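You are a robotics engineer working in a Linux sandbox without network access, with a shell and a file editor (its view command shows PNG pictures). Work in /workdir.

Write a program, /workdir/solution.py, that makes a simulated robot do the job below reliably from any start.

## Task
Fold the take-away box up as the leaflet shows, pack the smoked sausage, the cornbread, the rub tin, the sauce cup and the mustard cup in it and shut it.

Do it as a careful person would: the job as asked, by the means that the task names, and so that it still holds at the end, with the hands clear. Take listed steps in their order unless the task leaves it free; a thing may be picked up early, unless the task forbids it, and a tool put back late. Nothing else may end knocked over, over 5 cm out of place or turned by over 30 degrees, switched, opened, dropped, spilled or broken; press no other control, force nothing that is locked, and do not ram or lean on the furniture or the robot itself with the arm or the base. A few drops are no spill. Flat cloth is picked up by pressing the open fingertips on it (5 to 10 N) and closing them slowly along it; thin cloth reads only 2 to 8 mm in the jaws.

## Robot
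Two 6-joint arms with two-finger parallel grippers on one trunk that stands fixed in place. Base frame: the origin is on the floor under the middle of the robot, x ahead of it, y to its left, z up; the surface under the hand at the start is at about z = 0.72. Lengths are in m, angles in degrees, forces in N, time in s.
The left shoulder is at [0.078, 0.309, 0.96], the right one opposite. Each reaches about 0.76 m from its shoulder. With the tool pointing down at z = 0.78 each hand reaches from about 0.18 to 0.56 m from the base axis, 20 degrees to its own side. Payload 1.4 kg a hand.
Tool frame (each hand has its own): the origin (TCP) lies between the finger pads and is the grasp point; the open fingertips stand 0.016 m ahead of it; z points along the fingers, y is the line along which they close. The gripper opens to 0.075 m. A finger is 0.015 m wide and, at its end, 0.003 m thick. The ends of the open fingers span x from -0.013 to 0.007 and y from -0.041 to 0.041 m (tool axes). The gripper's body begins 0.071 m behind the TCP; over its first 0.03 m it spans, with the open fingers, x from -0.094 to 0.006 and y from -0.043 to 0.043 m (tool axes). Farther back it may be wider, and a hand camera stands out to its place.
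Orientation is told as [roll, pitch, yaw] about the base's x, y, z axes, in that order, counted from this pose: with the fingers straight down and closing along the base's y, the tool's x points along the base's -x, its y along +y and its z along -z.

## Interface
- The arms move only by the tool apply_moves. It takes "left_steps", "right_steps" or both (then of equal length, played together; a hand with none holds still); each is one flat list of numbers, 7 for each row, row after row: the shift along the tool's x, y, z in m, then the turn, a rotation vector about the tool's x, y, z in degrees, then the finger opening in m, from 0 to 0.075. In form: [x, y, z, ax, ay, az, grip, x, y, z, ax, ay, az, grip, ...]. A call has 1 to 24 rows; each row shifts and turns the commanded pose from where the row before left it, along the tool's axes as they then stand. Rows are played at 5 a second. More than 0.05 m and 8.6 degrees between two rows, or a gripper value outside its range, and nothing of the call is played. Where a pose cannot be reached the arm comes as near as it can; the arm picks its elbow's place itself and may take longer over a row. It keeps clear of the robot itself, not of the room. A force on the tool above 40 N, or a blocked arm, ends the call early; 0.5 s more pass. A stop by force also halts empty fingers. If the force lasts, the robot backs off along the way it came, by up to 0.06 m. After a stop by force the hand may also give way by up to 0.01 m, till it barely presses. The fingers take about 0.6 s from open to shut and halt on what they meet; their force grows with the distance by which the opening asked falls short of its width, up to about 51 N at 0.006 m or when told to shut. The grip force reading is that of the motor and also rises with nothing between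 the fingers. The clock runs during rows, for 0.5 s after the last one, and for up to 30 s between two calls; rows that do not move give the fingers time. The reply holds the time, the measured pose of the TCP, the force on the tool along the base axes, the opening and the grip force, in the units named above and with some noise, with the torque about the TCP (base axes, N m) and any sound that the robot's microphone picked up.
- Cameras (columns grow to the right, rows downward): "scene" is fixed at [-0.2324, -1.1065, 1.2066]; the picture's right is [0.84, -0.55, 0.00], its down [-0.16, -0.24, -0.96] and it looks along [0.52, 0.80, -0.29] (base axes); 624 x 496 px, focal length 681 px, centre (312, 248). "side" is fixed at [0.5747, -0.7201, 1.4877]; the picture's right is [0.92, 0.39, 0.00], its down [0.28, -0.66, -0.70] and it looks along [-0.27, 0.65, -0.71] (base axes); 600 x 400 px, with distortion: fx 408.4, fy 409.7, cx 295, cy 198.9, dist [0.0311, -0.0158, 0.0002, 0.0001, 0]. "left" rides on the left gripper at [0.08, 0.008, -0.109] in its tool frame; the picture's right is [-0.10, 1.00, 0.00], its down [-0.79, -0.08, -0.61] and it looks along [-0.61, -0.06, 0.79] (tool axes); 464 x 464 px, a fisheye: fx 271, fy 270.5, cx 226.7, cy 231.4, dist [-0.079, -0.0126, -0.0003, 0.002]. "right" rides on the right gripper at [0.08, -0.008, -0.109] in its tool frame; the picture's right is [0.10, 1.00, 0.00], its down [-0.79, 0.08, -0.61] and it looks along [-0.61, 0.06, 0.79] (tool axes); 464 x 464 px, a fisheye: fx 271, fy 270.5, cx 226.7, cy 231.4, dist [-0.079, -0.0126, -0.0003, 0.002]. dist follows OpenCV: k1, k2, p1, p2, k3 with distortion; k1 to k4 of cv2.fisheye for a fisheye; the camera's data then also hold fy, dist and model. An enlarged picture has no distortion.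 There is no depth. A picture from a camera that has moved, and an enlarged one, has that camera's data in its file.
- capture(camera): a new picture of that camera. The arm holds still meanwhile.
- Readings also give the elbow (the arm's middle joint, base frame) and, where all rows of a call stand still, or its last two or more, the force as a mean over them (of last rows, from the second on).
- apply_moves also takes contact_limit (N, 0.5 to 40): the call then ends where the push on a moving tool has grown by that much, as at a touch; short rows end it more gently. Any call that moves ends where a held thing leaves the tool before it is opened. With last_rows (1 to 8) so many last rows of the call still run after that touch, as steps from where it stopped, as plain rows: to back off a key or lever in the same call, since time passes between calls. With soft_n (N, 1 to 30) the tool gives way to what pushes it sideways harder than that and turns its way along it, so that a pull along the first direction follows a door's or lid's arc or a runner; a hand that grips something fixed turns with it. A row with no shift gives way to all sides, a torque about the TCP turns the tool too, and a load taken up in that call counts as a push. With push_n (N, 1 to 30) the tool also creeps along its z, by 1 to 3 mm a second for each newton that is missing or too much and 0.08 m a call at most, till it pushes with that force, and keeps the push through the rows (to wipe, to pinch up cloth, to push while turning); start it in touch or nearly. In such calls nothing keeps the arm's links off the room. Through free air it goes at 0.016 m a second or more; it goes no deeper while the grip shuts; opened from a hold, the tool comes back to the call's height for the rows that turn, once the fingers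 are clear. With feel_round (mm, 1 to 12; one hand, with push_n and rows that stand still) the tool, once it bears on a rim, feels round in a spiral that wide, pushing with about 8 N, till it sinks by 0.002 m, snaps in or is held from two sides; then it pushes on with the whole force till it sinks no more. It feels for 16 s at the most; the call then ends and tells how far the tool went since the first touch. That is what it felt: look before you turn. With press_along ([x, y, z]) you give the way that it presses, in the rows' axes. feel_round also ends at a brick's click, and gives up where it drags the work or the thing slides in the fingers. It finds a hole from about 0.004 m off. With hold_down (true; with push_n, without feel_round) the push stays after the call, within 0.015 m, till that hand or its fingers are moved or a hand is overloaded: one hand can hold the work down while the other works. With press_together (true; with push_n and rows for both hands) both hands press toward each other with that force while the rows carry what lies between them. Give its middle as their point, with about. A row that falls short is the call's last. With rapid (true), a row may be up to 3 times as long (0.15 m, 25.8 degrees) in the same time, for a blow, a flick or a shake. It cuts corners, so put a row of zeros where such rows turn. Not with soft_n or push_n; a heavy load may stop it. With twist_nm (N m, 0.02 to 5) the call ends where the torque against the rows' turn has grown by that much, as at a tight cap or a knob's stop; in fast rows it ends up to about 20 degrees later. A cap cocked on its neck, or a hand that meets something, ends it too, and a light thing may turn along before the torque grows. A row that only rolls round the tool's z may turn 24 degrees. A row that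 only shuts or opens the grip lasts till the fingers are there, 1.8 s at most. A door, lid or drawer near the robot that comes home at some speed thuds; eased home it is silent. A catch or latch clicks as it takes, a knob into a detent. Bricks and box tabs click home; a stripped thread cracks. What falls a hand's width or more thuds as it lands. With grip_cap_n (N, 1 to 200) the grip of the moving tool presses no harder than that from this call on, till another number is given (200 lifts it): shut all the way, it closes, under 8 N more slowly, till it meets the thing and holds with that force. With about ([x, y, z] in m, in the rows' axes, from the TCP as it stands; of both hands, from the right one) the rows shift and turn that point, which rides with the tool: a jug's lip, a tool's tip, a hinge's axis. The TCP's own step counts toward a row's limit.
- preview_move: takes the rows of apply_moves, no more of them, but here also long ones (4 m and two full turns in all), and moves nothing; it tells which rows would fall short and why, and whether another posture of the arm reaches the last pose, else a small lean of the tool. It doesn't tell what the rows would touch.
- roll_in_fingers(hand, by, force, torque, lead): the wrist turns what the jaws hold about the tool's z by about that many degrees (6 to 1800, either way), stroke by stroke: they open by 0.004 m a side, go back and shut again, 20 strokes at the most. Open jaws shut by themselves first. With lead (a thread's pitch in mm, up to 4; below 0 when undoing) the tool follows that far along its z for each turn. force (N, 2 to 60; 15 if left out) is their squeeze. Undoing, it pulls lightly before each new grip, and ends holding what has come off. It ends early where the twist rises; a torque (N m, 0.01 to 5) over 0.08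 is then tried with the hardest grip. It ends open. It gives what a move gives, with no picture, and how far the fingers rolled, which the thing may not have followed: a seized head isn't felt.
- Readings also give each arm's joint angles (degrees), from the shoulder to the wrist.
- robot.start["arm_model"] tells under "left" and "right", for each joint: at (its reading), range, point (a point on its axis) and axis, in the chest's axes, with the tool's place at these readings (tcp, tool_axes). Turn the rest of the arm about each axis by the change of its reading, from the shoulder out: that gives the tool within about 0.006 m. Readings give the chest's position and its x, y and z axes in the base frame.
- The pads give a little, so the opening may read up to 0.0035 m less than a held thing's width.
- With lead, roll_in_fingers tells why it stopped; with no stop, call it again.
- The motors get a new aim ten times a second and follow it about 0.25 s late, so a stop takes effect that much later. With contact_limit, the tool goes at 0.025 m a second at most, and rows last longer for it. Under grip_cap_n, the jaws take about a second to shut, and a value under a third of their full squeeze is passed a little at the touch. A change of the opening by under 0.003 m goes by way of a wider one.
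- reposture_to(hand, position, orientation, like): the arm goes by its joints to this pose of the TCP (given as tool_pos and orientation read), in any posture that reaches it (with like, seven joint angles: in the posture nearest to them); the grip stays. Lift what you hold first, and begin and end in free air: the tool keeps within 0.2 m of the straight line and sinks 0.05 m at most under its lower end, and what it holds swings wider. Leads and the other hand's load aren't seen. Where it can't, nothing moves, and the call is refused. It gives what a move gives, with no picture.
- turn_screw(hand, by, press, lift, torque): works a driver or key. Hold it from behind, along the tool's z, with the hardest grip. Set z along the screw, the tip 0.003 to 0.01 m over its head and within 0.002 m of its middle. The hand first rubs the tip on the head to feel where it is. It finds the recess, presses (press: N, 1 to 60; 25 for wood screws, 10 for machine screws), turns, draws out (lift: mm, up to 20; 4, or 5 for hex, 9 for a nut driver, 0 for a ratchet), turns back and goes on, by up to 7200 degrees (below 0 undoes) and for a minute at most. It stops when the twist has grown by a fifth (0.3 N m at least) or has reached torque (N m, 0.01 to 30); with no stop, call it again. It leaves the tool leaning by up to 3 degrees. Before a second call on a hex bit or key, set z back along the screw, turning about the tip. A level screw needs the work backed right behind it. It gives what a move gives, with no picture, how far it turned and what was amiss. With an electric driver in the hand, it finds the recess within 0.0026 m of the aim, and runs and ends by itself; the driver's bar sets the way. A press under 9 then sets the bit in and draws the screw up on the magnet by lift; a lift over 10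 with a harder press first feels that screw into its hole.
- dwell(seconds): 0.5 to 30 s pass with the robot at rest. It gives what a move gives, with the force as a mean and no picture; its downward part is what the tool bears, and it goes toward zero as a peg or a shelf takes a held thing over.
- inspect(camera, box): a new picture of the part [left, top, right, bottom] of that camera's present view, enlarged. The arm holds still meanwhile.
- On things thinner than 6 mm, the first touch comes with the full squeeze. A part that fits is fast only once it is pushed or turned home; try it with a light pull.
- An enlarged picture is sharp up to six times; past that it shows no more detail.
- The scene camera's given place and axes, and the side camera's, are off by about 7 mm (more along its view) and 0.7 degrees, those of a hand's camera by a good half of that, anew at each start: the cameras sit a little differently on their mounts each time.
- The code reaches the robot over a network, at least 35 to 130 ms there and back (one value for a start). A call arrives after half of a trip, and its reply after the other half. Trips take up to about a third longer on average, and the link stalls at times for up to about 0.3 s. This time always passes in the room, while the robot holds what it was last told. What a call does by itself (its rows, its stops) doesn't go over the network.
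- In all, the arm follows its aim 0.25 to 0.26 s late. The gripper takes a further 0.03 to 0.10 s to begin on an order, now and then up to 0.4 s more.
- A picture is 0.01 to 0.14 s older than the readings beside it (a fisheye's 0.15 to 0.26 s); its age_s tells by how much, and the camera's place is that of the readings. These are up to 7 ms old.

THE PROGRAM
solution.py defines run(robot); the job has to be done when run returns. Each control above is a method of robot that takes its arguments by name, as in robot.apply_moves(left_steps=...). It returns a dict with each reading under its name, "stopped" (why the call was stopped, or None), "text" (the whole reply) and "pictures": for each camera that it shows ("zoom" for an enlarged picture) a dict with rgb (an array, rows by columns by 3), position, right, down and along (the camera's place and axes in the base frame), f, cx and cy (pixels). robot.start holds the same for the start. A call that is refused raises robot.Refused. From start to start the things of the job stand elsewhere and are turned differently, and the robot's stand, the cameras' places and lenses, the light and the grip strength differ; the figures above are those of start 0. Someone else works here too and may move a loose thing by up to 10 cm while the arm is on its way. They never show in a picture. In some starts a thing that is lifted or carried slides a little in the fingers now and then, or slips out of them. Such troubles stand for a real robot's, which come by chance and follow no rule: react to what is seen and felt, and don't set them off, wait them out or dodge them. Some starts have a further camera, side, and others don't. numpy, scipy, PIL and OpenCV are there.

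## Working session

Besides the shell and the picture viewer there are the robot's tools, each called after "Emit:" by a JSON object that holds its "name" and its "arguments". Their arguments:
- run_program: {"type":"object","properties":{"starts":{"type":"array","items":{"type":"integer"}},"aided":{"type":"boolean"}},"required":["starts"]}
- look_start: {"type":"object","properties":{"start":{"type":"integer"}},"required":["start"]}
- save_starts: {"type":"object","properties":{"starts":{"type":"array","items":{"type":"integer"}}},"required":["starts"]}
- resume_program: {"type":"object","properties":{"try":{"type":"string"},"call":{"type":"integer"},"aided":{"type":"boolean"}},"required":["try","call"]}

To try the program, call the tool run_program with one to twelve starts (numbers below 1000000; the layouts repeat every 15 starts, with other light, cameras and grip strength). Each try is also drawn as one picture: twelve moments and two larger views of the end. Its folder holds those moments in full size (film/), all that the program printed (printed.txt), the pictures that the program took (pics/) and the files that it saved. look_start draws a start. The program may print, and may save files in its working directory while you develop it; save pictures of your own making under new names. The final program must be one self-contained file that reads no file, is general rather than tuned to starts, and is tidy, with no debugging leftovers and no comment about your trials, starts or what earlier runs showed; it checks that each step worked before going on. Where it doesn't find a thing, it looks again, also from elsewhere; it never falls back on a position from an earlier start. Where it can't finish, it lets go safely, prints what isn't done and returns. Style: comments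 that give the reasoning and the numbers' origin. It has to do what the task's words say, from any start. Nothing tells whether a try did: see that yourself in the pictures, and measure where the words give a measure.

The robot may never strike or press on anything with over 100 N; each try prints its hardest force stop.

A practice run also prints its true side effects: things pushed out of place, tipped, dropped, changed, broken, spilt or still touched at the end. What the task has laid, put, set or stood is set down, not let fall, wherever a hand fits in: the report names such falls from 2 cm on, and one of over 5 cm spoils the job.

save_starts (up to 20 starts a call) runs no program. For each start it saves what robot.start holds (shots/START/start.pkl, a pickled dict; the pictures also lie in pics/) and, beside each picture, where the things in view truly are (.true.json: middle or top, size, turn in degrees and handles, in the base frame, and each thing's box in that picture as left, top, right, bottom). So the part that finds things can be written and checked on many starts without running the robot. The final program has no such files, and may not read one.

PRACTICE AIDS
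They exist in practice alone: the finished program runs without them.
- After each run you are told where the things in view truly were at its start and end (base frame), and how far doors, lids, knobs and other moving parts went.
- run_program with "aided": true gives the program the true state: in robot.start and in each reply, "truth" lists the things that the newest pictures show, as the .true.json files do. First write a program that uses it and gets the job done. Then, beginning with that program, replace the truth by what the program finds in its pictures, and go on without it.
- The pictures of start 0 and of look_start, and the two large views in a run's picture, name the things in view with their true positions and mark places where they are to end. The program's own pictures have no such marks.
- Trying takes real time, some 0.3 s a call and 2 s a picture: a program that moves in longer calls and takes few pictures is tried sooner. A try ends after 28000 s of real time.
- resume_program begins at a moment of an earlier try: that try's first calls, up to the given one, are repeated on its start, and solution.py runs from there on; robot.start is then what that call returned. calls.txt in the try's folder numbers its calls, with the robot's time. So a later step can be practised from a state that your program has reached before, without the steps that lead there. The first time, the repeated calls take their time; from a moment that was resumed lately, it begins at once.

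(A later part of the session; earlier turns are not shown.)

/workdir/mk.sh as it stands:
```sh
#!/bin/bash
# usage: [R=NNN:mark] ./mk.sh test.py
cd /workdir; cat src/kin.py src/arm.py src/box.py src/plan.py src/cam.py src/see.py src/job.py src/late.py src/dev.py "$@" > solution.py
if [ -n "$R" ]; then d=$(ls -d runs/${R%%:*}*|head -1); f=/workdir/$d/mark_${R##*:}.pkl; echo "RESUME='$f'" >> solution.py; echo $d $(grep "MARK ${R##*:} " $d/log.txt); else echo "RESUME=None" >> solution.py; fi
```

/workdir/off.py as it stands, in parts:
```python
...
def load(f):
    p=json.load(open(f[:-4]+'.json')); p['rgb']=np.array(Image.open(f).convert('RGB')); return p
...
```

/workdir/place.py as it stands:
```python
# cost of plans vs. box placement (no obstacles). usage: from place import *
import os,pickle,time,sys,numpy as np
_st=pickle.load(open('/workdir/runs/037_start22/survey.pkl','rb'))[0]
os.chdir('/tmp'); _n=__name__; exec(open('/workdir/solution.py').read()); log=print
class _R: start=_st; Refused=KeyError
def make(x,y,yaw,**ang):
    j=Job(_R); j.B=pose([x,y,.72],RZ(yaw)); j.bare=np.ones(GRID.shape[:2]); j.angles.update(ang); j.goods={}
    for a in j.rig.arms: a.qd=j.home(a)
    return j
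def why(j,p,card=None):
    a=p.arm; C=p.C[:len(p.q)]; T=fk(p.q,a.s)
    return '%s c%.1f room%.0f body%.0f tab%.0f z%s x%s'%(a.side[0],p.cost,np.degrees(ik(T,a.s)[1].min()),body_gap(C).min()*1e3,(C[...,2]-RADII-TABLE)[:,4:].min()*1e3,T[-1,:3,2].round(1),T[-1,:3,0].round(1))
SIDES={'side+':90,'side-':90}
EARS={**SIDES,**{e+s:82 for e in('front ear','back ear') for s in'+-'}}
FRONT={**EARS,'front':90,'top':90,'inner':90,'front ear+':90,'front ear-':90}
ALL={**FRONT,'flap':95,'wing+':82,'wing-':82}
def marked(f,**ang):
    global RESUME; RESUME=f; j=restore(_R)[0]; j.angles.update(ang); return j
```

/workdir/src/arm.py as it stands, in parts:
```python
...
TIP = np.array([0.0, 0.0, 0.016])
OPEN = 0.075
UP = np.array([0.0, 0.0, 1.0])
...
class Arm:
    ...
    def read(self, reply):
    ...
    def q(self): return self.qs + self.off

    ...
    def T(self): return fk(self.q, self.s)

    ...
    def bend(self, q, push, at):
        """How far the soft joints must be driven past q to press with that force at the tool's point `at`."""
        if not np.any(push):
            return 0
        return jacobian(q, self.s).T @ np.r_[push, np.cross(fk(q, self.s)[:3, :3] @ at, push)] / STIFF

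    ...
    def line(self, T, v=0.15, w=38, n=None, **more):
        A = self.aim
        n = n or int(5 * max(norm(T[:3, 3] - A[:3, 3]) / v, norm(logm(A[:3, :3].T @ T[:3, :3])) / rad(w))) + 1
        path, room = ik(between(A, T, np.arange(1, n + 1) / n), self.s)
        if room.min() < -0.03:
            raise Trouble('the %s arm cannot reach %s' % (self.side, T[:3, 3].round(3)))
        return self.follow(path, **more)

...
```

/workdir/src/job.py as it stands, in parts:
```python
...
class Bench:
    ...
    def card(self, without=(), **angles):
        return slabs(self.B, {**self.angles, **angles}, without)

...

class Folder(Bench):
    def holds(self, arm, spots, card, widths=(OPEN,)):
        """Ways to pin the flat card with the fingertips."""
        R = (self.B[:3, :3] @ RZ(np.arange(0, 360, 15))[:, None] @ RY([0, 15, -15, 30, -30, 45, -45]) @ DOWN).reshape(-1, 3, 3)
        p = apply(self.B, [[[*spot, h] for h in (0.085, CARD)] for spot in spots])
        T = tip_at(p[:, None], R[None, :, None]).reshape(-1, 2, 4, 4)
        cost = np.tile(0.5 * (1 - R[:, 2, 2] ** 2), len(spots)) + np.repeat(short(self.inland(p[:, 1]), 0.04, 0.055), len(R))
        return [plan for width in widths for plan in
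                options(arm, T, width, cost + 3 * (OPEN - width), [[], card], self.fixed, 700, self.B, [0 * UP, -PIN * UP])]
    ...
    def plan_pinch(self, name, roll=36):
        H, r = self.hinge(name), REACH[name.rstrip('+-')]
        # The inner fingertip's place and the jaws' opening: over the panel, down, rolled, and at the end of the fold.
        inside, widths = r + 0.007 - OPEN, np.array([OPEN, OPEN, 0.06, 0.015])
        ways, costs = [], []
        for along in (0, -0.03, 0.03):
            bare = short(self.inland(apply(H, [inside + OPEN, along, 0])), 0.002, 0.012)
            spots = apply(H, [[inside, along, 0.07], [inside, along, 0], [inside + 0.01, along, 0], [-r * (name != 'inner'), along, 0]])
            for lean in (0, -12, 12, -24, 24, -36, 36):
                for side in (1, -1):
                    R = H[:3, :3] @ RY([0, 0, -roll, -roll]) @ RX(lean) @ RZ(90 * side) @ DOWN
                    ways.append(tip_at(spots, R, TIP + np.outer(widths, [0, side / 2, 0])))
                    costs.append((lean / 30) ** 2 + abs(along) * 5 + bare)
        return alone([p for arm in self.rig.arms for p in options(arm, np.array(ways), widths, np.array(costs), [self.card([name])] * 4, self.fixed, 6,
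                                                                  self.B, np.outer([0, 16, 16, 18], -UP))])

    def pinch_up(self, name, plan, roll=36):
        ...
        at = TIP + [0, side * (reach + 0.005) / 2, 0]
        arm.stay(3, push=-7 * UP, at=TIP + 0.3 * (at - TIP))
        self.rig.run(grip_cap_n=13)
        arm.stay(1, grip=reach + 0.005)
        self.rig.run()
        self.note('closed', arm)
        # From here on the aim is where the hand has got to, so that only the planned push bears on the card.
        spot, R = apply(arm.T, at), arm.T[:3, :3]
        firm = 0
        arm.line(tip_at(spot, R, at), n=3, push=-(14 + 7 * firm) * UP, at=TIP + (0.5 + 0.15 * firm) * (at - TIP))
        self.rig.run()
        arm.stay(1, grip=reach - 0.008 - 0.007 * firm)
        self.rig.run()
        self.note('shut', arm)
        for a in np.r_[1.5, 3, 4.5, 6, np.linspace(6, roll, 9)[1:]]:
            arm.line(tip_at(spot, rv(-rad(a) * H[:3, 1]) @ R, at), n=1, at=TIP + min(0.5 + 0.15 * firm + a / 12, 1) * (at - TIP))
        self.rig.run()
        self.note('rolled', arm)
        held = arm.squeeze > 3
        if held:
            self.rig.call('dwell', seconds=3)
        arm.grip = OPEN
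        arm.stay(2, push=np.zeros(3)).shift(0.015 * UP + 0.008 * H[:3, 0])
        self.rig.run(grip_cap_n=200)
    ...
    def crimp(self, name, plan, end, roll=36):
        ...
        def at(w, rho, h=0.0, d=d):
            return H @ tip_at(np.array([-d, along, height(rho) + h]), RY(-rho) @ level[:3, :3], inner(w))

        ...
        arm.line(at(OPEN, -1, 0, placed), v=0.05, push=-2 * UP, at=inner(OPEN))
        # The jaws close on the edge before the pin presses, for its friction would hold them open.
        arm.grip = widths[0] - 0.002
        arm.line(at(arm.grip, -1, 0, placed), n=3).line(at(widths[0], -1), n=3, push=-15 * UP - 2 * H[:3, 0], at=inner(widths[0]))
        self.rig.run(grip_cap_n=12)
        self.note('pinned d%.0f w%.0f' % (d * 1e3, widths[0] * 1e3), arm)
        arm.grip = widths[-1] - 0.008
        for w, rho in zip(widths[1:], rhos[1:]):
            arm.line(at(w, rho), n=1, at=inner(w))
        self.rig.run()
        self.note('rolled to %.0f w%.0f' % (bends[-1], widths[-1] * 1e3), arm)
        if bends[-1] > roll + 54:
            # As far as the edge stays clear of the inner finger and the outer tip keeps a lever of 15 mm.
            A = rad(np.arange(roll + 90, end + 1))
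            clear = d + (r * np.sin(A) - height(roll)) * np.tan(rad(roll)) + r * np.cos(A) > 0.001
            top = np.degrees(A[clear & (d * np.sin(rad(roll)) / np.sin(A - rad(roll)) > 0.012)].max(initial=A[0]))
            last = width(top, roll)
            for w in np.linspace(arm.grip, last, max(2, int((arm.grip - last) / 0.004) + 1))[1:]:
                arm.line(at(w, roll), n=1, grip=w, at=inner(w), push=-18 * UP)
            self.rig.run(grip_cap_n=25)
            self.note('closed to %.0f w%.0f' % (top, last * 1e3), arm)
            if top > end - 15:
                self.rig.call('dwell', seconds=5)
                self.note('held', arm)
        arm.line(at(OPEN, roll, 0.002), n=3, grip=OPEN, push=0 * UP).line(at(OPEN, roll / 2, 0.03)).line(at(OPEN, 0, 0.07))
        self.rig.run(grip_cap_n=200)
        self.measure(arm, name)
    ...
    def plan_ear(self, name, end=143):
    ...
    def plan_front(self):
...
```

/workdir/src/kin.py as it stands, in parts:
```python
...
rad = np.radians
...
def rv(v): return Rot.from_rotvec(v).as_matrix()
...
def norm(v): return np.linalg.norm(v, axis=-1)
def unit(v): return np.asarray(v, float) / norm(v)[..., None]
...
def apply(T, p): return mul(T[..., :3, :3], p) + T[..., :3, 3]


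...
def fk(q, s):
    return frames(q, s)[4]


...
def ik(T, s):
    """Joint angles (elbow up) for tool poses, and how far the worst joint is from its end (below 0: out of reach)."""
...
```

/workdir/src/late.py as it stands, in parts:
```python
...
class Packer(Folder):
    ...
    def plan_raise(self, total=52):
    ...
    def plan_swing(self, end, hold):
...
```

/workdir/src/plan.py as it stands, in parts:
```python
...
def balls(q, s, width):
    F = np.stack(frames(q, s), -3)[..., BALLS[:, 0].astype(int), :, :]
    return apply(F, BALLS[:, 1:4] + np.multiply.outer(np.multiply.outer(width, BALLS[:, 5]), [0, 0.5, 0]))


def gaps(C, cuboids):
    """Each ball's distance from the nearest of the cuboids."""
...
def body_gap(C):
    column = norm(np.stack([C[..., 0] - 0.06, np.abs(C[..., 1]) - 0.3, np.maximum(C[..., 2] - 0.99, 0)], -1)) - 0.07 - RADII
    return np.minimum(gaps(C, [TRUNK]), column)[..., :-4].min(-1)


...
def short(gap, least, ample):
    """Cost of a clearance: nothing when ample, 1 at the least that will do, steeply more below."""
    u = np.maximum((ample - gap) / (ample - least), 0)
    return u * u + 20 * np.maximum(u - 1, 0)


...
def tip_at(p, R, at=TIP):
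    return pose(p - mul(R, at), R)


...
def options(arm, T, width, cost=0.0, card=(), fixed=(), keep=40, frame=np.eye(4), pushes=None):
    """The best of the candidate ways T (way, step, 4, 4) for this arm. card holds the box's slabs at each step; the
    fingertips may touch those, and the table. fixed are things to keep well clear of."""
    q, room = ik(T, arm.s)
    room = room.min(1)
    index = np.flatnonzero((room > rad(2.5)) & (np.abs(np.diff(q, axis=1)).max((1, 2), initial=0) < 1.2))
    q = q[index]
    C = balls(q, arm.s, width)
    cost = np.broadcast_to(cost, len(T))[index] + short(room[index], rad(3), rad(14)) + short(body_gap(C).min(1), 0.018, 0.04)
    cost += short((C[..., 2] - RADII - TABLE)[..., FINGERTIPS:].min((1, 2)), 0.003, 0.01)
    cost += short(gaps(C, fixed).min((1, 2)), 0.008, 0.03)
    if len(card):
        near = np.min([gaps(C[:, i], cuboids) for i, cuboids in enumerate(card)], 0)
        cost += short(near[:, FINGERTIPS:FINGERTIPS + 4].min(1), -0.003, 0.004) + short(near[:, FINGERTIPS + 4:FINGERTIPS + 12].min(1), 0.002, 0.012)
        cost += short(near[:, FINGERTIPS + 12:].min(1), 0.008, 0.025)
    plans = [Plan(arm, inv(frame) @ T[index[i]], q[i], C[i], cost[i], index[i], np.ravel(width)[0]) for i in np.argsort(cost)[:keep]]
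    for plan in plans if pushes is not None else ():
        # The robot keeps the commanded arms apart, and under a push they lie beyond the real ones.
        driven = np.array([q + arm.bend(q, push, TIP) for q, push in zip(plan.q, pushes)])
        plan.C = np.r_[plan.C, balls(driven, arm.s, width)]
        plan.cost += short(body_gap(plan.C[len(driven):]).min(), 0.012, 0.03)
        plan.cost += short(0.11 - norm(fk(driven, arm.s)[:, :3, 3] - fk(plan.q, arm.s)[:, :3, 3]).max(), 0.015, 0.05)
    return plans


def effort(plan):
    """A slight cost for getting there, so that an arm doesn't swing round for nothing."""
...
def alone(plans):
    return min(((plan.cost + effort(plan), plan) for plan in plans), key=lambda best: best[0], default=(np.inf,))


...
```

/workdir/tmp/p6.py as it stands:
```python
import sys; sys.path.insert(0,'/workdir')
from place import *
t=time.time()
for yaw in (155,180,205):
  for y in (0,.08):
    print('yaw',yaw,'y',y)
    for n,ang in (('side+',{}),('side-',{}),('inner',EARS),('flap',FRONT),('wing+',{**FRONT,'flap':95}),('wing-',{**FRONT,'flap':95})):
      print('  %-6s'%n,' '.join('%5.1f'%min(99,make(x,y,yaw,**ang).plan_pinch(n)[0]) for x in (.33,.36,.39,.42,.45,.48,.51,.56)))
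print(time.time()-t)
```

```bash
cd /workdir && cat > tmp/p7.py <<'E'
import sys; sys.path.insert(0,'/workdir')
from place import *
for n,x,y,yaw,ang in (('side-',.36,0,180,{}),('side-',.39,0,180,{}),('side-',.39,.08,180,{}),('inner',.42,0,180,EARS),('wing-',.39,0,180,FRONT),('side+',.48,0,180,{}),('side+',.36,0,180,{}),('wing+',.45,0,180,FRONT)):
    j=make(x,y,yaw,**ang); p=j.plan_pinch(n)[1]; a=p.arm; k=len(p.q)
    dr=np.array([q+a.bend(q,pu,TIP) for q,pu in zip(p.q,np.outer([0,16,16,18],-UP))])
    print(n,x,y,why(j,p),'od',(norm(fk(dr,a.s)[:,:3,3]-fk(p.q,a.s)[:,:3,3])*1e3).round(),'room',np.degrees(ik(fk(p.q,a.s),a.s)[1]).round(),'bodyC %.0f'%(body_gap(p.C[k:]).min()*1e3),'card',(gaps(p.C[:k],j.card([n]))[:,4:].min(1)*1e3).round(), np.degrees(p.q[1]).round())
E
python3 tmp/p7.py
```

```text
side- 0.36 0 l c23.8 room25 body88 tab12 z[ 0.6 -0.2 -0.8] x[ 0.1  1.  -0.2] od [  0.  85. 129. 124.] room [25. 30. 61. 54.] bodyC 59 card [87. 17.  9.  9.] [ 33.  65.  58.  49.  80. -56.]
side- 0.39 0 r c41.6 room26 body103 tab11 z[ 0.5  0.4 -0.7] x[ 0.2 -0.9 -0.3] od [  0. 100. 154. 153.] room [26. 31. 55. 51.] bodyC 73 card [85. 15.  8.  8.] [ 27.  66.  59.  44.  69. -60.]
side- 0.39 0.08 l c15.7 room16 body117 tab13 z[ 0.6 -0.  -0.8] x[ 0.  1. -0.] od [  0.  77. 118. 109.] room [16. 22. 57. 54.] bodyC 90 card [87. 18. 10. 10.] [ 27.  70.  50.  60.  90. -63.]
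inner 0.42 0 l c5.0 room46 body106 tab11 z[ 0.4  0.5 -0.7] x[-0.9  0.2 -0.3] od [ 0. 79. 56. 63.] room [56. 53. 46. 46.] bodyC 61 card [54. 15.  6.  6.] [ 22.  35. 122.   1.  99.  20.]
wing- 0.39 0 r c16.6 room32 body108 tab13 z[ 0.6 -0.  -0.8] x[-0. -1.  0.] od [  0.  69. 119. 117.] room [32. 41. 42. 36.] bodyC 82 card [87. 18. 10. 10.] [ 13.  56.  80.  45.  90. -77.]
side+ 0.48 0 r c4.0 room3 body129 tab9 z[-0.5  0.6 -0.7] x[-0.3 -0.8 -0.5] od [ 0. 85. 61. 83.] room [57. 55. 30.  3.] bodyC 95 card [83. 13.  6.  6.] [ 34.  38. 120.  -0.  61. -50.]
side+ 0.36 0 l c19.8 room5 body9 tab13 z[-0.6  0.  -0.8] x[0. 1. 0.] od [ 0. 34. 55. 71.] room [46. 59. 19.  5.] bodyC 5 card [87. 17. 10. 10.] [ 61.  40. 111.  29.  90. -29.]
wing+ 0.45 0 r c0.6 room8 body112 tab11 z[-0.6  0.2 -0.8] x[0.1 1.  0.2] od [ 0. 38. 56. 68.] room [33. 33. 18.  8.] bodyC 94 card [85. 15.  8.  8.] [ -5.  32. 133.  16.  78.  85.]
```

```bash
cd /workdir && grep -h "STOP" runs/04*/log.txt | cut -c1-330 | head; python3 - <<'E'
s=open('src/plan.py').read()
a=s.index("    for plan in plans if pushes"); b=s.index("    return plans\n\n\ndef effort")
s=s[:a]+'''    for plan in plans if pushes is not None else ():
        # Under a push the commanded arm lies beyond the real one. The robot keeps that one clear of itself too, and
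        # calls the arm blocked when a joint is 10 degrees short of its command.
        forces = np.broadcast_to(pushes, T.shape[:2] + (3,))[plan.index]
        bends = np.array([arm.bend(q, force, TIP) for q, force in zip(plan.q, forces)])
        driven = balls(plan.q + bends, arm.s, width)
        plan.C = np.r_[plan.C, driven]
        plan.cost += short(body_gap(driven).min(), 0.012, 0.03) + short(10 - np.degrees(np.abs(bends).max()), 1, 3)
'''+s[b:]
open('src/plan.py','w').write(s)
s=open('src/arm.py').read()
s=s.replace("""        if not np.any(push):
            return 0
""","")
open('src/arm.py','w').write(s)
s=open('src/job.py').read()
s=s.replace("""        return alone([p for arm in self.rig.arms for p in options(arm, np.array(ways), widths, np.array(costs), [self.card([name])] * 4, self.fixed, 6,
                                                                  self.B, np.outer([0, 16, 16, 18], -UP))])""","""        ways = np.array(ways)
        pushes = bearing(ways) * np.array([0, 15, 15, 16])[:, None]
        return alone([p for arm in self.rig.arms for p in options(arm, ways, widths, np.array(costs), [self.card([name])] * 4, self.fixed, 8, self.B, pushes)])""")
s=s.replace("""class Folder(Bench):""","""def bearing(T):
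    \"\"\"The way for a tilted hand to press on the table: partly along its fingers, which spares the soft wrist.\"\"\"
    return unit(0.38 * T[..., :3, 2] - 0.62 * UP)


class Folder(Bench):""")
s=s.replace("""            arm.line(tip_at(spot, rv(-rad(a) * H[:3, 1]) @ R, at), n=1, at=""","""            T = tip_at(spot, rv(-rad(a) * H[:3, 1]) @ R, at)
            arm.line(T, n=1, push=14 * bearing(T), at=""")
s=s.replace("push=-(14 + 7 * firm) * UP, at=TIP + (0.5 + 0.15 * firm) * (at - TIP))","push=-14 * UP, at=TIP + 0.5 * (at - TIP))").replace("        firm = 0\n","").replace(" - 0.007 * firm","").replace("0.5 + 0.15 * firm + a","0.5 + a")
s=s.replace("arm.line(at(w, rho), n=1, at=inner(w))","arm.line(at(w, rho), n=1, at=inner(w), push=15 * bearing(at(w, rho)) - H[:3, 0])")
s=s.replace("at=inner(w), push=-18 * UP)","at=inner(w), push=16 * bearing(at(w, roll)))")
s=s.replace("[-r * (name != 'inner'), along, 0]])","[inside if name == 'inner' else -r, along, 0]])")
s=s.replace("[self.card([name])] * 4, self.fixed, 8","[self.card([name, 'top', 'front'])] * 4, self.fixed, 8")
open('src/job.py','w').write(s)
E
./mk.sh t14.py; sed -i "s/np.outer(\[0,16,16,18\],-UP)/bearing(j.B@p.T)*np.array([0,15,15,16])[:,None]/; s/'room',/'bend',np.degrees(np.abs(dr-p.q).max(0)).round(),'room',/" tmp/p7.py; python3 tmp/p7.py; python3 tmp/p6.py
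```

```text
STOP stopped in row 2 (right hand): the arm was blocked (hand on something outside); the commanded pose is now the measured one [('right', array([ 1.7,  4.9,  4. , 11.2, -0.3, -0.5]), np.float64(0.11105501553299997))]
STOP stopped in row 2 (left hand): the arm was blocked (hand on something outside); the commanded pose is now the measured one [('left', array([ 1.3,  5. ,  3.6, 13.2, -0.2, -0.1]), np.float64(0.11537673417069785))]
STOP stopped in row 12 (left hand): the force on the tool passed its limit at 40 N (the readings are from after the stop); the commanded pose is now the measured one [('left', array([-0.7,  8.9, -2.1, -1.9,  3.7, -3.3]), np.float64(0.06767018611543223))]
STOP stopped in row 8 (right hand): the force on the tool passed its limit at 40 N (the readings are from after the stop); the commanded pose is now the measured one [('right', array([ 0.4,  7.9,  3.6, -0.1,  2. ,  0.6]), np.float64(0.09902846120606791))]
STOP stopped in row 2 (right hand): the force on the tool passed its limit at 47 N (the readings are from after the stop); the commanded pose is now the measured one [('right', array([-0.2,  5.6, -2.7, -8.5, -0.4, -2. ]), np.float64(0.032778498515639784))]
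STOP stopped in row 12 (left hand): the force on the tool passed its limit at 40 N (the readings are from after the stop); the commanded pose is now the measured one [('left', array([-1.1, 10. , -4.4, -2.5,  1.3, -5. ]), np.float64(0.06297683181743163))]
STOP stopped in row 12 (left hand): the arm was blocked (hand on something outside); the commanded pose is now the measured one [('left', array([ 0.2,  4.6,  4. , 10.4, -2.9,  1.3]), np.float64(0.11132904584284985))]
STOP stopped in row 2 (right hand): the force on the tool passed its limit at 40 N (the readings are from after the stop); the commanded pose is now the measured one [('left', array([-0.4, -3.1, -3.2,  4.6,  0.9, -0.9]), np.float64(0.034299550067555154)), ('right', array([  0.2, -25. , -10. ,  33. ,   1.1,   0.6]), np.float64(0.
side- 0.36 0 r c0.2 room13 body90 tab12 z[ 0.6  0.2 -0.8] x[ 0.1 -1.  -0.2] od [ 0. 79. 92. 80.] bend [1. 6. 3. 5. 4. 2.] room [13. 20. 64. 61.] bodyC 71 card [87. 17.  9.  9.] [ 36.  71.  48.  54.  80. -54.]
side- 0.39 0 l c0.7 room16 body105 tab11 z[ 0.5 -0.4 -0.7] x[ 0.2  0.9 -0.3] od [  0.  89. 106.  95.] bend [1. 6. 4. 8. 3. 2.] room [16. 22. 58. 56.] bodyC 86 card [85. 15.  8.  8.] [ 30.  70.  50.  47.  69. -57.]
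side- 0.39 0.08 l c0.2 room23 body108 tab12 z[ 0.6 -0.2 -0.8] x[ 0.1  1.  -0.2] od [ 0. 77. 92. 80.] bend [0. 6. 3. 6. 4. 2.] room [23. 29. 55. 50.] bodyC 91 card [87. 17.  9.  9.] [ 26.  66.  57.  52.  79. -63.]
inner 0.42 0 l c4.7 room46 body106 tab11 z[ 0.4  0.5 -0.7] x[-0.9  0.2 -0.3] od [ 0. 52. 45. 51.] bend [1. 5. 2. 3. 4. 2.] room [56. 53. 46. 46.] bodyC 80 card [54. 15.  6.  8.] [ 22.  35. 122.   1.  99.  20.]
wing- 0.39 0 r c0.0 room32 body108 tab13 z[ 0.6 -0.  -0.8] x[-0. -1.  0.] od [ 0. 64. 79. 70.] bend [0. 5. 3. 6. 4. 2.] room [32. 41. 42. 36.] bodyC 93 card [87. 18. 10. 10.] [ 13.  56.  80.  45.  90. -77.]
side+ 0.48 0 r c3.5 room3 body129 tab9 z[-0.5  0.6 -0.7] x[-0.3 -0.8 -0.5] od [ 0. 59. 51. 68.] bend [2. 6. 3. 5. 3. 2.] room [57. 55. 30.  3.] bodyC 101 card [83. 13.  6.  6.] [ 34.  38. 120.  -0.  61. -50.]
side+ 0.36 0 r c20.2 room5 body9 tab13 z[-0.6 -0.  -0.8] x[-0. -1.  0.] od [ 0. 32. 44. 56.] bend [1. 5. 2. 9. 1. 2.] room [46. 59. 19.  5.] bodyC 5 card [88. 18. 10. 10.] [ 61.  40. 111.  29.  90. -29.]
wing+ 0.45 0 r c0.7 room9 body112 tab11 z[-0.6  0.2 -0.8] x[0.1 1.  0.2] od [ 0. 38. 42. 54.] bend [1. 5. 2. 8. 4. 2.] room [27. 27. 19.  9.] bodyC 92 card [85. 15.  8.  8.] [  1.  31. 134.  15.  78.  91.]
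yaw 155 y 0
  side+    6.3   0.5   0.3   0.3   0.4   0.8   1.0   1.9
  side-    0.1   0.3   0.3   0.4   0.8   1.1   2.4  99.0
  inner    4.9   4.9   4.9   4.8   4.8   4.8   4.8  19.9
  flap    43.6  16.4   2.3   0.7   0.4   0.3   0.2   0.2
  wing+   99.0  99.0  83.8  15.9   0.8   0.3   0.3   0.3
  wing-   24.3   0.4   0.1   0.1   0.1   0.1   0.1   0.3
yaw 155 y 0.08
  side+    3.1   0.7   0.5   0.7   0.9   1.2   1.7  99.0
  side-    0.1   0.4   0.5   0.9   1.5   2.0  99.0  99.0
  inner    4.9   4.9   4.9   4.8   4.8   4.8   4.8   4.9
  flap    39.7  17.0   2.9   1.1   0.5   0.4   0.3   0.7
  wing+   99.0  99.0  78.1  14.4   0.5   0.3   0.3   0.3
  wing-   24.6   0.4   0.1   0.1   0.1   0.1   0.1   0.3
yaw 180 y 0
  side+   87.0  20.4   0.6   0.8   1.6   3.6  99.0  99.0
  side-    0.3   0.3   0.8   7.2  91.8  99.0  99.0  99.0
  inner    8.4   5.0   4.9   4.9   4.9   4.8   4.8  19.9
  flap     0.1   0.1   0.1   0.1   0.1   0.1   0.2   0.3
  wing+   60.7   2.4   0.8   0.8   1.4  24.6  99.0  99.0
  wing-    0.1   0.1   0.1   0.1  23.7  99.0  99.0  99.0
yaw 180 y 0.08
  side+   87.0  20.5   0.5   0.7   1.1   2.0  76.0  99.0
  side-    0.1   0.1   0.3   1.1  76.2  99.0  99.0  99.0
  inner   18.2   5.0   4.9   4.9   4.9   4.9   4.8   4.8
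  flap     0.2   0.1   0.1   0.1   0.1   0.2   0.2   0.7
  wing+   56.7   2.3   0.6   0.7   1.1   2.4  99.0  99.0
  wing-    0.1   0.1   0.1   0.1   4.7  99.0  99.0  99.0
yaw 205 y 0
  side+    8.7   0.5   0.3   0.3   0.4   0.8   1.0   1.9
  side-    0.1   0.3   0.3   0.4   0.8   1.1   2.4  99.0
  inner   59.6  40.9   7.0   4.9   4.9   4.9   5.3  27.1
  flap     0.1   0.1   0.1   0.3   0.4   0.8   0.9   1.8
  wing+    0.5   0.9   9.6  99.0  99.0  99.0  99.0  99.0
  wing-    0.6  99.0  99.0  99.0  99.0  99.0  99.0  99.0
yaw 205 y 0.08
  side+    6.7   0.3   0.3   0.3   0.3   0.4   0.8   1.8
  side-    0.1   0.1   0.1   0.3   0.4   0.8   2.8  99.0
  inner   66.6  43.0  18.4   4.9   4.9   4.9   4.8   4.8
  flap     0.1   0.1   0.3   0.3   0.4   0.8   0.9   1.8
  wing+    1.4  23.6  26.3  99.0  99.0  99.0  99.0  99.0
  wing-   23.5  26.4  99.0  99.0  99.0  99.0  99.0  99.0
4.177206993103027
```

```bash
cd /workdir && python3 - <<'E'
s=open('src/plan.py').read()
s=s.replace("calls the arm blocked when a joint is 10 degrees short of its command.","calls the arm blocked when a joint is 10 degrees short of its command, or the tool 0.11 m.")
s=s.replace("""        plan.cost += short(body_gap(driven).min(), 0.012, 0.03) + short(10 - np.degrees(np.abs(bends).max()), 1, 3)
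""","""        plan.cost += short(body_gap(driven).min(), 0.012, 0.03) + short(10 - np.degrees(np.abs(bends).max()), 0.7, 2.5)
        plan.cost += short(0.11 - norm(driven[:, 0] - plan.C[:len(driven), 0]).max(), 0.005, 0.025)
""")
open('src/plan.py','w').write(s)
s=open('src/job.py').read()
s=s.replace("""            spots = apply(H, [[inside, along, 0.07], [inside, along, 0], [inside + 0.01, along, 0], [inside if name == 'inner' else -r, along, 0]])""",
"""            spots = apply(H, [[inside, along, 0.07], [inside, along, 0], *([[0, along, 0]] * 2 if name == 'inner' else [[inside, along, 0], [-r, along, 0]])])""")
s=s.replace("np.array([OPEN, OPEN, 0.06, 0.015])","np.array([OPEN, OPEN, 0.05, 0.015])")
open('src/job.py','w').write(s)
E
./mk.sh t14.py; cat > tmp/p8.py <<'E'
import sys; sys.path.insert(0,'/workdir')
from place import *
L=[(.47,.02,153),(.48,-.01,180),(.48,-.03,171),(.50,-.13,7),(.34,.02,193),(.45,-.02,185),(.41,.09,192),(.42,-.01,181),(.48,.03,186),(.44,.12,175),(.43,0,148),(.56,.17,150),(.43,.05,207),(.38,.39,215),(.46,.07,201)]
for i,l in enumerate(L):
    o=[]
    for n,ang in (('side+',{}),('side-',{}),('inner',EARS),('flap',FRONT),('wing+',{**FRONT,'flap':95}),('wing-',{**FRONT,'flap':95})):
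        o.append('%s %5.1f'%(n,min(99,make(*l,**ang).plan_pinch(n)[0])))
    j=make(*l,**SIDES); o.append('ears '+' '.join('%4.1f'%min(99,j.plan_ear(e+s)[0]) for e in('front ear','back ear') for s in '+-'))
    o.append('front %.1f'%min(99,make(*l,**EARS,inner=12).plan_front()[0]))
    j=make(*l,**ALL); o.append('raise %.1f'%min(99,j.plan_raise()[0])); j.angles.update(back=12,lid=8); o.append('sw %.1f'%min(99,j.plan_swing((75,45),True)[0])); j.angles.update(back=42,lid=22); o.append('shut %.1f'%min(99,j.plan_swing((90,90),False)[0]))
    print('%2d'%i,*o)
E
python3 tmp/p8.py; sed -n '/^def map_table/,$p' src/see.py
```

```text
 0 side+   0.8 side-   1.6 inner   9.8 flap   0.3 wing+   0.4 wing-   0.1 ears  0.3 99.0 24.2  1.2 front 1.8 raise 99.0 sw 6.6 shut 2.0
 1 side+   2.3 side-  99.0 inner   9.8 flap   0.1 wing+  24.7 wing-  99.0 ears  0.3 99.0  0.3 99.0 front 1.2 raise 1.1 sw 2.8 shut 1.9
 2 side+   1.3 side-  99.0 inner   9.8 flap   0.1 wing+   0.7 wing-  55.6 ears  0.3 99.0  0.4 99.0 front 1.4 raise 1.4 sw 2.9 shut 1.8
 3 side+  99.0 side-  99.0 inner   9.8 flap   0.3 wing+  49.2 wing-   1.2 ears 99.0  0.3 99.0 64.5 front 1.9 raise 99.0 sw 3.7 shut 1.9
 4 side+  30.8 side-   0.1 inner  25.9 flap   0.1 wing+   0.5 wing-   0.4 ears 28.6  0.2  0.5  0.3 front 1.3 raise 1.1 sw 2.7 shut 1.8
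 5 side+   1.1 side-  26.8 inner   9.8 flap   0.1 wing+  99.0 wing-  99.0 ears  0.5 99.0  0.3 99.0 front 1.2 raise 0.7 sw 2.7 shut 1.9
 6 side+   0.3 side-   0.3 inner   9.8 flap   0.1 wing+  24.6 wing-  99.0 ears  0.4  0.3  0.3 99.0 front 1.2 raise 1.2 sw 2.8 shut 1.8
 7 side+   0.8 side-  12.5 inner   9.8 flap   0.1 wing+   0.6 wing-   0.4 ears  0.3  0.5  0.3  0.3 front 1.2 raise 1.3 sw 2.7 shut 1.9
 8 side+   1.6 side-  99.0 inner   9.8 flap   0.2 wing+  99.0 wing-  99.0 ears  0.4 99.0  0.3 99.0 front 1.2 raise 0.8 sw 2.7 shut 2.0
 9 side+   0.8 side-  99.0 inner   9.8 flap   0.2 wing+   0.3 wing-   0.3 ears  0.3  0.3 47.6 99.0 front 1.6 raise 99.0 sw 3.8 shut 1.9
10 side+   0.3 side-   0.4 inner   9.8 flap   1.2 wing+  17.5 wing-   0.1 ears  0.3 99.0 28.4  0.4 front 1.7 raise 99.0 sw 8.3 shut 2.0
11 side+  99.0 side-  99.0 inner  29.9 flap   0.4 wing+   0.3 wing-   0.3 ears  0.3 99.0 99.0 99.0 front 99.0 raise 99.0 sw 12.0 shut 2.4
12 side+   0.3 side-   0.3 inner   9.8 flap   0.3 wing+  99.0 wing-  99.0 ears 36.8  0.3  0.3 99.0 front 1.1 raise 0.6 sw 4.4 shut 2.2
13 side+   0.5 side-   0.1 inner  25.6 flap   0.5 wing+   0.7 wing-   2.1 ears 99.0 99.0 99.0 99.0 front 99.0 raise 99.0 sw 99.0 shut 2.7
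14 side+   0.4 side-   1.5 inner   9.8 flap   0.3 wing+  99.0 wing-  99.0 ears  1.2  0.3  0.3 99.0 front 1.0 raise 0.6 sw 3.1 shut 1.9
def map_table(views):
    """The leaflet and the two boards as cuboids, and for each cell of GRID how far inside the bare table it lies."""
    wood = white = 0
    for view in views:
        bright = view.rgb.min(-1) > 0.8 * np.median(view.rgb[..., 0][view.warm > 0]) if view.warm.any() else False
        sheet = cv2.morphologyEx(np.uint8(bright & (view.pale > 0.8)), cv2.MORPH_CLOSE, np.ones((5, 5)))
        # What is printed on the leaflet or lies on a board belongs to it.
        for rim in cv2.findContours(sheet, cv2.RETR_EXTERNAL, cv2.CHAIN_APPROX_SIMPLE)[0]:
            if cv2.contourArea(rim) < 30000:
                cv2.fillPoly(sheet, [rim], 1)
        a, b = view.sample(GRID, view.warm * (1 - sheet), np.float32(sheet))
        wood, white = wood + a, white + b
    things = []
    evidence = np.clip(white - wood, -2, 2)
    # The leaflet, 0.42 m wide, leans back by 27 degrees from its foot and is 0.29 m long; the boards are 0.1 by 0.25 m.
    for low, high, yaws, lean, half in (((0, -.21), (.04, .21), range(-60, 101, 2), 27, (.05, .215, .145)),
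                                        *[((-.05, -.12), (.05, .12), range(0, 180, 3), 0, (.052, .127, .018))] * 2):
        points = np.stack(np.meshgrid(*[np.arange(a - (0.0575 if lean else 0.0175), b + 0.02, CELL) for a, b in zip(low, high)]), -1).reshape(-1, 2)
        inside = ((points > low) & (points < high)).all(1)
        weight = np.where(inside, 1.0, -0.7 * (points[:, 0] < 0.04 if lean else 1))
        score, place = max(best_places([evidence], points, lambda R: [weight], yaws), key=lambda f: f[0])
        if score > 0.3 * inside.sum():
            foot = box_pose(place)
            things.append((foot @ pose([0, 0, 0], RY(lean)) @ pose([half[0] * bool(lean), 0, half[2]]), np.array(half)))
            local = apply(inv(foot), GRID)
            covered = (local[..., 0] > -0.01) if lean else (np.abs(local[..., :2]) < np.add(high, 0.01)).all(-1)
            evidence = np.where(covered & (np.abs(local[..., 1]) < 0.21 + local[..., 0] * bool(lean)), 0, evidence).astype(np.float32)
    bare = cv2.morphologyEx(np.uint8(wood > 0.9), cv2.MORPH_OPEN, np.ones((7, 7)))
    return things, (cv2.distanceTransform(bare, cv2.DIST_L2, 5) - cv2.distanceTransform(1 - bare, cv2.DIST_L2, 5)) * CELL


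def box_pose(b):
    return pose([b[0], b[1], TABLE], turn(2, b[2]))


class Sight:
    """A Kalman filter over what the pictures tell: each arm's joint offsets, and the box's place and turn."""

    def __init__(self, arms):
        self.arms, self.mounts = arms, dict(MOUNTS)
        self.x = np.zeros(15)
        self.P = np.diag(np.r_[np.tile(rad([1.2, 1.2, 1.2, 1.5, 1.5, 2.5]), 2), 0.05, 0.05, 0.15] ** 2)

    def joints(self, arm):
        return np.arange(6) + 6 * self.arms.index(arm)

    def camera(self, arm, qs, x=None):
        return fk(qs + (self.x if x is None else x)[self.joints(arm)], arm.s) @ self.mounts[arm.s]

    def loosen(self, shift, degrees):
        self.P[12:, 12:] += np.diag([shift, shift, rad(degrees)]) ** 2

    def weigh(self, arm, qs, picture, angles, panels, reaches, x=None):
        """What a picture makes of the state: (marks that fit, their share of those in view, new state, new covariance)."""
        x0 = self.x if x is None else x
        own = self.joints(arm)
        P = self.P.copy()
        # Play in the gears and sag leave about 0.1 degrees a joint unexplained, partly changing with the posture.
        P[own, own] += rad(0.12) ** 2
        relative = lambda x: inv(box_pose(x[12:])) @ self.camera(arm, qs, x)
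        view = View(picture, relative(x0))
        J = slope(lambda x: offset(view.T, relative(x)), x0)
        noise = J[:, own] @ J[:, own].T * rad(0.1) ** 2 + np.diag([0.0004] * 3 + [0.0015] * 3) ** 2
        S = J @ P @ J.T + noise
        after, count, share = match_box(view, angles, panels, S, reaches)
        x = x0
        for _ in range(3):
            J = slope(lambda x: offset(view.T, relative(x)), x)
            K = P @ J.T @ np.linalg.inv(J @ P @ J.T + noise)
            x = x0 + K @ (J @ (x - x0) - offset(view.T, relative(x)))
        return count, share, x, P - K @ (J @ P @ J.T + noise - after) @ K.T
```

```bash
cd /workdir && cat tmp/top.py | head -40; python3 - <<'E'
import json,glob
t={}
for f in glob.glob('/workdir/shots/0/pics/*.true.json'):
    d=json.load(open(f))
    for o in (d if isinstance(d,list) else d.get('things',d)):
        t[o['name']]=o
for n,o in t.items():
    if 'take-away box ' not in n: print(n,{k:v for k,v in o.items() if k not in('name','box')})
E
sed -n 1,75p src/see.py; cat src/cam.py
```

```text
import sys; sys.path.insert(0,'/workdir')
from off import *
ims=[]
xs=np.arange(0.95,0.05,-0.0036); ys=np.arange(0.8,-0.7,-0.0036)
G=np.stack([*np.meshgrid(xs,ys,indexing='ij'),np.full((len(xs),len(ys)),0.72)],-1)
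for s in range(15):
    st=pickle.load(open(f'shots/{s}/start.pkl','rb')); acc=0; ws=0
    for c,p in st['pictures'].items():
        v=View(p); f=v.rgb.astype(np.float32); wood=((f[...,0]>f[...,2]*1.45)&(f[...,0]>70)).astype(np.float32)
        w=v.sample(G,wood*30+cv2.GaussianBlur((f.max(-1)>80).astype(np.float32),(0,0),2)+0.01)*(1 if v.model!='fisheye' else 0.05)
        w*=((G-v.T[:3,3])@v.T[:3,2]>0); acc=acc+v.sample(G)*w[...,None]; ws=ws+w
    im=(acc/(ws[...,None]+1e-6)).astype(np.uint8)
    px=lambda x,y:(int((0.8-y)/0.0036),int((0.95-x)/0.0036))
    for x in (0.2,0.3,0.4,0.5,0.6,0.7): cv2.line(im,px(x,0.8),px(x,0.74),(0,255,255),1); cv2.line(im,px(x,-0.64),px(x,-0.7),(0,255,255),1)
    for y in (.3,-.3): cv2.circle(im,px(.06,y),int(.48/.0036),(0,0,255),1)
    b=[t for f in glob.glob(f'shots/{s}/pics/*.true.json') for t in json.load(open(f))['things'] if t['name']=='take-away box'][0]
    B=pose(b['centre'],rv([0,0,np.radians(b['yaw'])]))
    for poly in ([(-.1,-.089),(.1,-.089),(.1,.089),(-.1,.089)],[(-.098,-.2),(.098,-.2),(.098,-.145),(.154,-.145),(.154,.145),(.142,.29),(.09,.356),(-.09,.356),(-.142,.29),(-.154,.145),(-.154,-.145),(-.098,-.145)]):
        cv2.polylines(im,[np.array([px(*(B@[x,y,0,1])[:2]) for x,y in poly])],True,(255,0,0),1)
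    ims.append(im)
mont(ims,'tmp/a.png',4)
take-away box {'centre': [0.472, 0.021, 0.721], 'size': [0.203, 0.178, 0.003], 'yaw': 153.0, 'tilt': 0, 'foot_top_z': [0.72, 0.723]}
smoked sausage {'centre': [0.554, 0.41, 0.739], 'size': [0.1, 0.022, 0.022], 'yaw': 106.0, 'tilt': 0, 'foot_top_z': [0.728, 0.75]}
cornbread {'centre': [0.587, 0.294, 0.741], 'size': [0.046, 0.046, 0.027], 'yaw': 16.0, 'tilt': 0, 'foot_top_z': [0.728, 0.755]}
rub tin {'centre': [0.291, -0.408, 0.739], 'size': [0.049, 0.049, 0.022], 'yaw': 91.0, 'tilt': 0, 'foot_top_z': [0.728, 0.75]}
sauce cup {'centre': [0.461, -0.406, 0.742], 'size': [0.044, 0.044, 0.028], 'yaw': 91.0, 'tilt': 0, 'foot_top_z': [0.728, 0.756]}
mustard cup {'centre': [0.376, -0.407, 0.742], 'size': [0.044, 0.044, 0.028], 'yaw': 91.0, 'tilt': 0, 'foot_top_z': [0.728, 0.756]}
sauce board {'centre': [0.376, -0.407, 0.724], 'size': [0.1, 0.25, 0.008], 'yaw': 91.0, 'tilt': 0, 'foot_top_z': [0.72, 0.728]}
serving board {'centre': [0.566, 0.366, 0.725], 'size': [0.1, 0.23, 0.01], 'yaw': 16.0, 'tilt': 0, 'foot_top_z': [0.72, 0.73]}


# ---------------------------------------------------------------- seeing the box

def outline():
    """Short pieces of the panels' edges: panel, middle, span (card to its left), and whether on the panel's crease."""
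    marks = []
    for name, (_, _, _, corners) in PANELS.items():
        corners = np.c_[corners, np.full(len(corners), CARD / 2)]
        if np.cross(corners[1] - corners[0], corners[2] - corners[1])[2] < 0:
            corners = corners[::-1]
        for a, b in zip(corners, np.roll(corners, -1, 0)):
            creases = [n for n, (parent, point, out, _) in PANELS.items() if parent and name in (n, parent)
                       and max(abs(np.dot(p[:2] - point, out)) for p in (a, b)) < 1e-4]
            if norm(b - a) > 0.012 and creases in ([], [name]):
                marks += [(name, m, s, bool(creases)) for m, s in pieces(a, b, 0.018, 0.003)]
    return [np.array(column) for column in zip(*marks)]


MARK_PANEL, MARK_MIDDLE, MARK_SPAN, MARK_CREASE = outline()


def first_card(eye, X, places):
    """How far along the rays from the eye to the points X (at 1) they first meet a panel; 9 where none."""
    first = np.full(X.shape[:-1], 9.0)
    for name, T in places.items():
        e, d = apply(inv(T), eye), (X - eye) @ T[:3, :3]
        t = (CARD / 2 - e[2]) / (d[..., 2] + 1e-12)
        corners = np.array(PANELS[name][3])
        u, v = np.roll(corners, -1, 0) - corners, (e[:2] + t[..., None] * d[..., :2])[..., None, :] - corners
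        side = u[:, 0] * v[..., 1] - u[:, 1] * v[..., 0]
        first = np.where(((side > 0).all(-1) | (side < 0).all(-1)) & (t > 0), np.minimum(first, t), first)
    return first


def marks_seen(eye, angles, panels):
    """The marks of these panels that show from the eye (box frame): edges against the table, and flat creases."""
    places = unfold(angles)
    flat = MARK_CREASE & np.array([abs(angles.get(name, 0)) < 4 for name in MARK_PANEL])
    # The two creases of the front wall's top run together, and the slots and tabs blur the lines beside them.
    blurred = np.isin(MARK_PANEL, ['front', 'inner']) & (np.abs(np.abs(MARK_MIDDLE[:, 0]) - 0.055) < 0.025) & (angles.get('front', 0) < 45)
    use = np.isin(MARK_PANEL, panels) & ~blurred & ~(flat & np.isin(MARK_PANEL, ['top', 'inner']))
    T, flat = np.array([places[name] for name in MARK_PANEL[use]]), flat[use]
    middles, spans, normals = apply(T, MARK_MIDDLE[use]), mul(T[:, :3, :3], MARK_SPAN[use]), T[:, :3, 2]
    outward = unit(np.cross(spans, normals))
    across = unit(np.cross(spans, middles - eye))
    across = np.where(flat[:, None], outward, across * np.sign((across * outward).sum(1))[:, None])
    # A cut face looks as brown as the wood, so the paleness ends with the face that is turned to the eye.
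    middles = middles + CARD / 2 * normals * np.sign(((eye - middles) * normals).sum(1))[:, None]
    inner, outer, beyond = first_card(eye, middles + np.multiply.outer([-0.005, 0.004, 0.008], across), places)
    keep = np.where(flat, np.minimum(inner, outer) > 0.97, (inner < 9) & (inner > 0.9) & (np.minimum(outer, beyond) == 9))
    return middles[keep], spans[keep], across[keep], flat[keep]


def match_box(view, angles, panels, prior, reaches):
    """Aligns a view, posed in the box's frame, to the box."""
    middles, spans, across, crease = marks_seen(view.T[:3, 3], angles, panels)
    clear = view.sample(middles[:, None], view.warm)[0][:, 0] > 0.5
    if clear.sum() < 8:
        return prior, 0, 0
    shown = view.sample(middles[:, None] + np.multiply.outer(across, [-reaches[0], 0, reaches[0]]).swapaxes(1, 2), view.warm)[0].max(1) > 0.5
    middles, spans, across, crease = middles[shown], spans[shown], across[shown], crease[shown]

    def respond(X):
        pale, light, warm = (a.mean(-1) for a in view.sample(X, view.pale, view.light, view.warm))
        # A crease is a faint dark line 5 mm wide; anything much darker is a slit or a shadow.
        ridge = smooth(light, 4.5, order=2) * 20 / 0.005
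        response = np.where(crease[:, None], ridge * (ridge < 16), -smooth(pale, 3.5, order=1) * 8.8 / 0.014)
        return response * (smooth(warm, 5) > 0.97)

    after, good = align(view, middles, spans, across, respond, reaches, prior)
    visible = view.sample(middles[:, None] + np.multiply.outer(across, [-0.004, 0.004]).swapaxes(1, 2), view.warm)[0].min(1) > 0.9
    return after, good.sum(), good.sum() / max(visible.sum(), 1)




# ---------------------------------------------------------------- pictures

# The hand cameras' nominal mounts, and the silhouette of a finger as they see it (tool axes, y from the pad outward).
MOUNTS = {s: pose([0.08, -0.0077 * s, -0.1096], RZ(-5.58 * s) @ RY(-37.73) @ RZ(90)) for s in (1, -1)}
FINGER = np.array([[-.0381, 0, -.03], [-.0066, 0, .016], [.0066, 0, .016], [.0066, .0027, .016], [.007, .00716, -.0113], [.007, .02117, -.045]])


class View:
    """A hand camera's fisheye picture, with the camera's pose T."""

    def __init__(self, picture, T):
        self.T, self.k = T, np.array([1, *picture['dist']])[::-1]
        self.f, self.c = np.array([picture['f'], picture['fy']]), np.array([picture['cx'], picture['cy']])
        self.rgb = np.asarray(picture['rgb'], np.float32) + 1
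        red, green, blue = cv2.split(cv2.GaussianBlur(self.rgb, (0, 0), 0.7))
        # Blue over red is blind to shade: about 0.55 on the wood, 0.06 more on the card, 0.9 or more on greys and whites.
        self.pale, self.light = blue / red, np.log(self.rgb.mean(-1))
        warm = (self.pale < 0.78) & (self.pale > 0.36) & (red > 45) & (green > 0.68 * red) & (green < red)
        self.warm = cv2.erode(cv2.morphologyEx(np.uint8(warm), cv2.MORPH_CLOSE, np.ones((3, 3))), np.ones((4, 4))).astype(np.float32)

    def pix(self, X):
        d = (X - self.T[:3, 3]) @ self.T[:3, :3]
        r = norm(d[..., :2]) + 1e-12
        t = np.arctan2(r, d[..., 2])
        return d[..., :2] * (t * np.polyval(self.k, np.minimum(t, 1.25) ** 2) / r)[..., None] * self.f + self.c

    def ray(self, uv):
        m = (uv - self.c) / self.f
        t = r = norm(m) + 1e-12
        for _ in range(12):
            t = r / np.polyval(self.k, np.minimum(t, 1.25) ** 2)
        return np.concatenate([m * (np.sin(t) / r)[..., None], np.cos(t)[..., None]], -1) @ self.T[:3, :3].T

    def hit(self, uv, z):
        d = self.ray(uv)
        return self.T[:3, 3] + d * (z - self.T[2, 3]) / np.minimum(d[..., 2:], -1e-3)

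    def sample(self, X, *images):
        uv = np.float32(self.pix(X)).reshape(len(X), -1, 2)
        return [cv2.remap(image, uv[..., 0], uv[..., 1], cv2.INTER_LINEAR).reshape(X.shape[:-1] + image.shape[2:]) for image in images]


def moved(T, d):
    return pose(T[:3, 3] + d[:3], rv(d[3:]) @ T[:3, :3])


def offset(T, U):
    return np.r_[U[:3, 3] - T[:3, 3], logm(U[:3, :3] @ T[:3, :3].T)]


def slope(f, x, h=1e-6):
    y = f(x)
    return np.array([f(x + h * e) - y for e in np.eye(len(x))]).T / h


def pieces(a, b, length, trim=0.0):
    """A line cut into short pieces: their middles and spans."""
    a, b = np.asarray(a, float), np.asarray(b, float)
    a, b = a + trim * unit(b - a), b - trim * unit(b - a)
    n = max(1, round(norm(b - a) / length))
    return [(a + (b - a) * (i + 0.5) / n, (b - a) / n) for i in range(n)]


def align(view, middles, spans, across, respond, reaches, prior):
    """Moves the view till model lines lie on what `respond` finds beside them, searching less and less far.
    prior is the covariance of the view's shift and turn; returns the one after, and which pieces fit."""
    start, d, information = view.T, np.zeros(6), np.linalg.inv(prior)
    for reach in reaches:
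        o = np.arange(-reach - 0.006, reach + 0.0061, 0.0004)
        X = middles[:, None, None] + o[:, None, None] * across[:, None, None] + np.linspace(-0.5, 0.5, 7)[:, None] * spans[:, None, None]
        response = respond(X) * (np.abs(o) <= reach)
        k = (response * np.exp(-0.5 * (o / reach) ** 2)).argmax(1)
        found = response[np.arange(len(k)), k] > 1
        seen = middles + o[k, None] * across - view.T[:3, 3]
        rays = seen @ view.T[:3, :3]
        sigma = 0.00015 + 0.0012 * norm(seen)

        def miss(d):
            T = moved(start, d)
            return found * (unit(np.cross(spans, rays @ T[:3, :3].T)) * (middles - T[:3, 3])).sum(1) / sigma

        for _ in range(6):
            r, J = miss(d), slope(miss, d)
            w = 1 / (1 + (r / np.maximum(1.5, reach / 3 / sigma)) ** 2)
            H = information + J.T @ (w[:, None] * J)
            d = d - np.linalg.solve(H, information @ d + J.T @ (w * r))
        view.T = moved(start, d)
    return np.linalg.inv(H), found & (np.abs(miss(d)) < 2)


def find_mount(picture, s, width):
    """Where the camera sits on the hand, from the open fingers against the bright table."""
    view = View(picture, MOUNTS[s])
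    line = [p for a, b in zip(FINGER, FINGER[1:]) for p in pieces(a, b, 0.009, 0.1 * norm(b - a))]
    middles, spans = np.moveaxis(line, 1, 0)
    middles += [0, width / 2, 0]
    middles, spans = np.r_[middles, middles * [1, -1, 1]], np.r_[spans, spans * [-1, 1, -1]]

    def respond(X):
        red = view.sample(X, view.rgb[..., 0])[0].mean(-1)
        return smooth(red, 1.2, order=1) * (smooth(red, 1.2) < 175) / 6

    across = unit(np.cross(spans, middles - view.T[:3, 3]))
    good = align(view, middles, spans, across, respond, (0.012, 0.008, 0.004, 0.002, 0.001), np.diag([0.004] * 3 + [0.005] * 3) ** 2)[1]
    return view.T, good.mean()
```

```bash
cd /workdir && python3 tmp/top.py 2>&1 | tail -2; python3 -c "
from PIL import Image; im=Image.open('/workdir/tmp/a.png'); print(im.size)"
```

```text
    v=View(p); f=v.rgb.astype(np.float32); wood=((f[...,0]>f[...,2]*1.45)&(f[...,0]>70)).astype(np.float32)
TypeError: View.__init__() missing 1 required positional argument: 'T'
(1440, 381)
```

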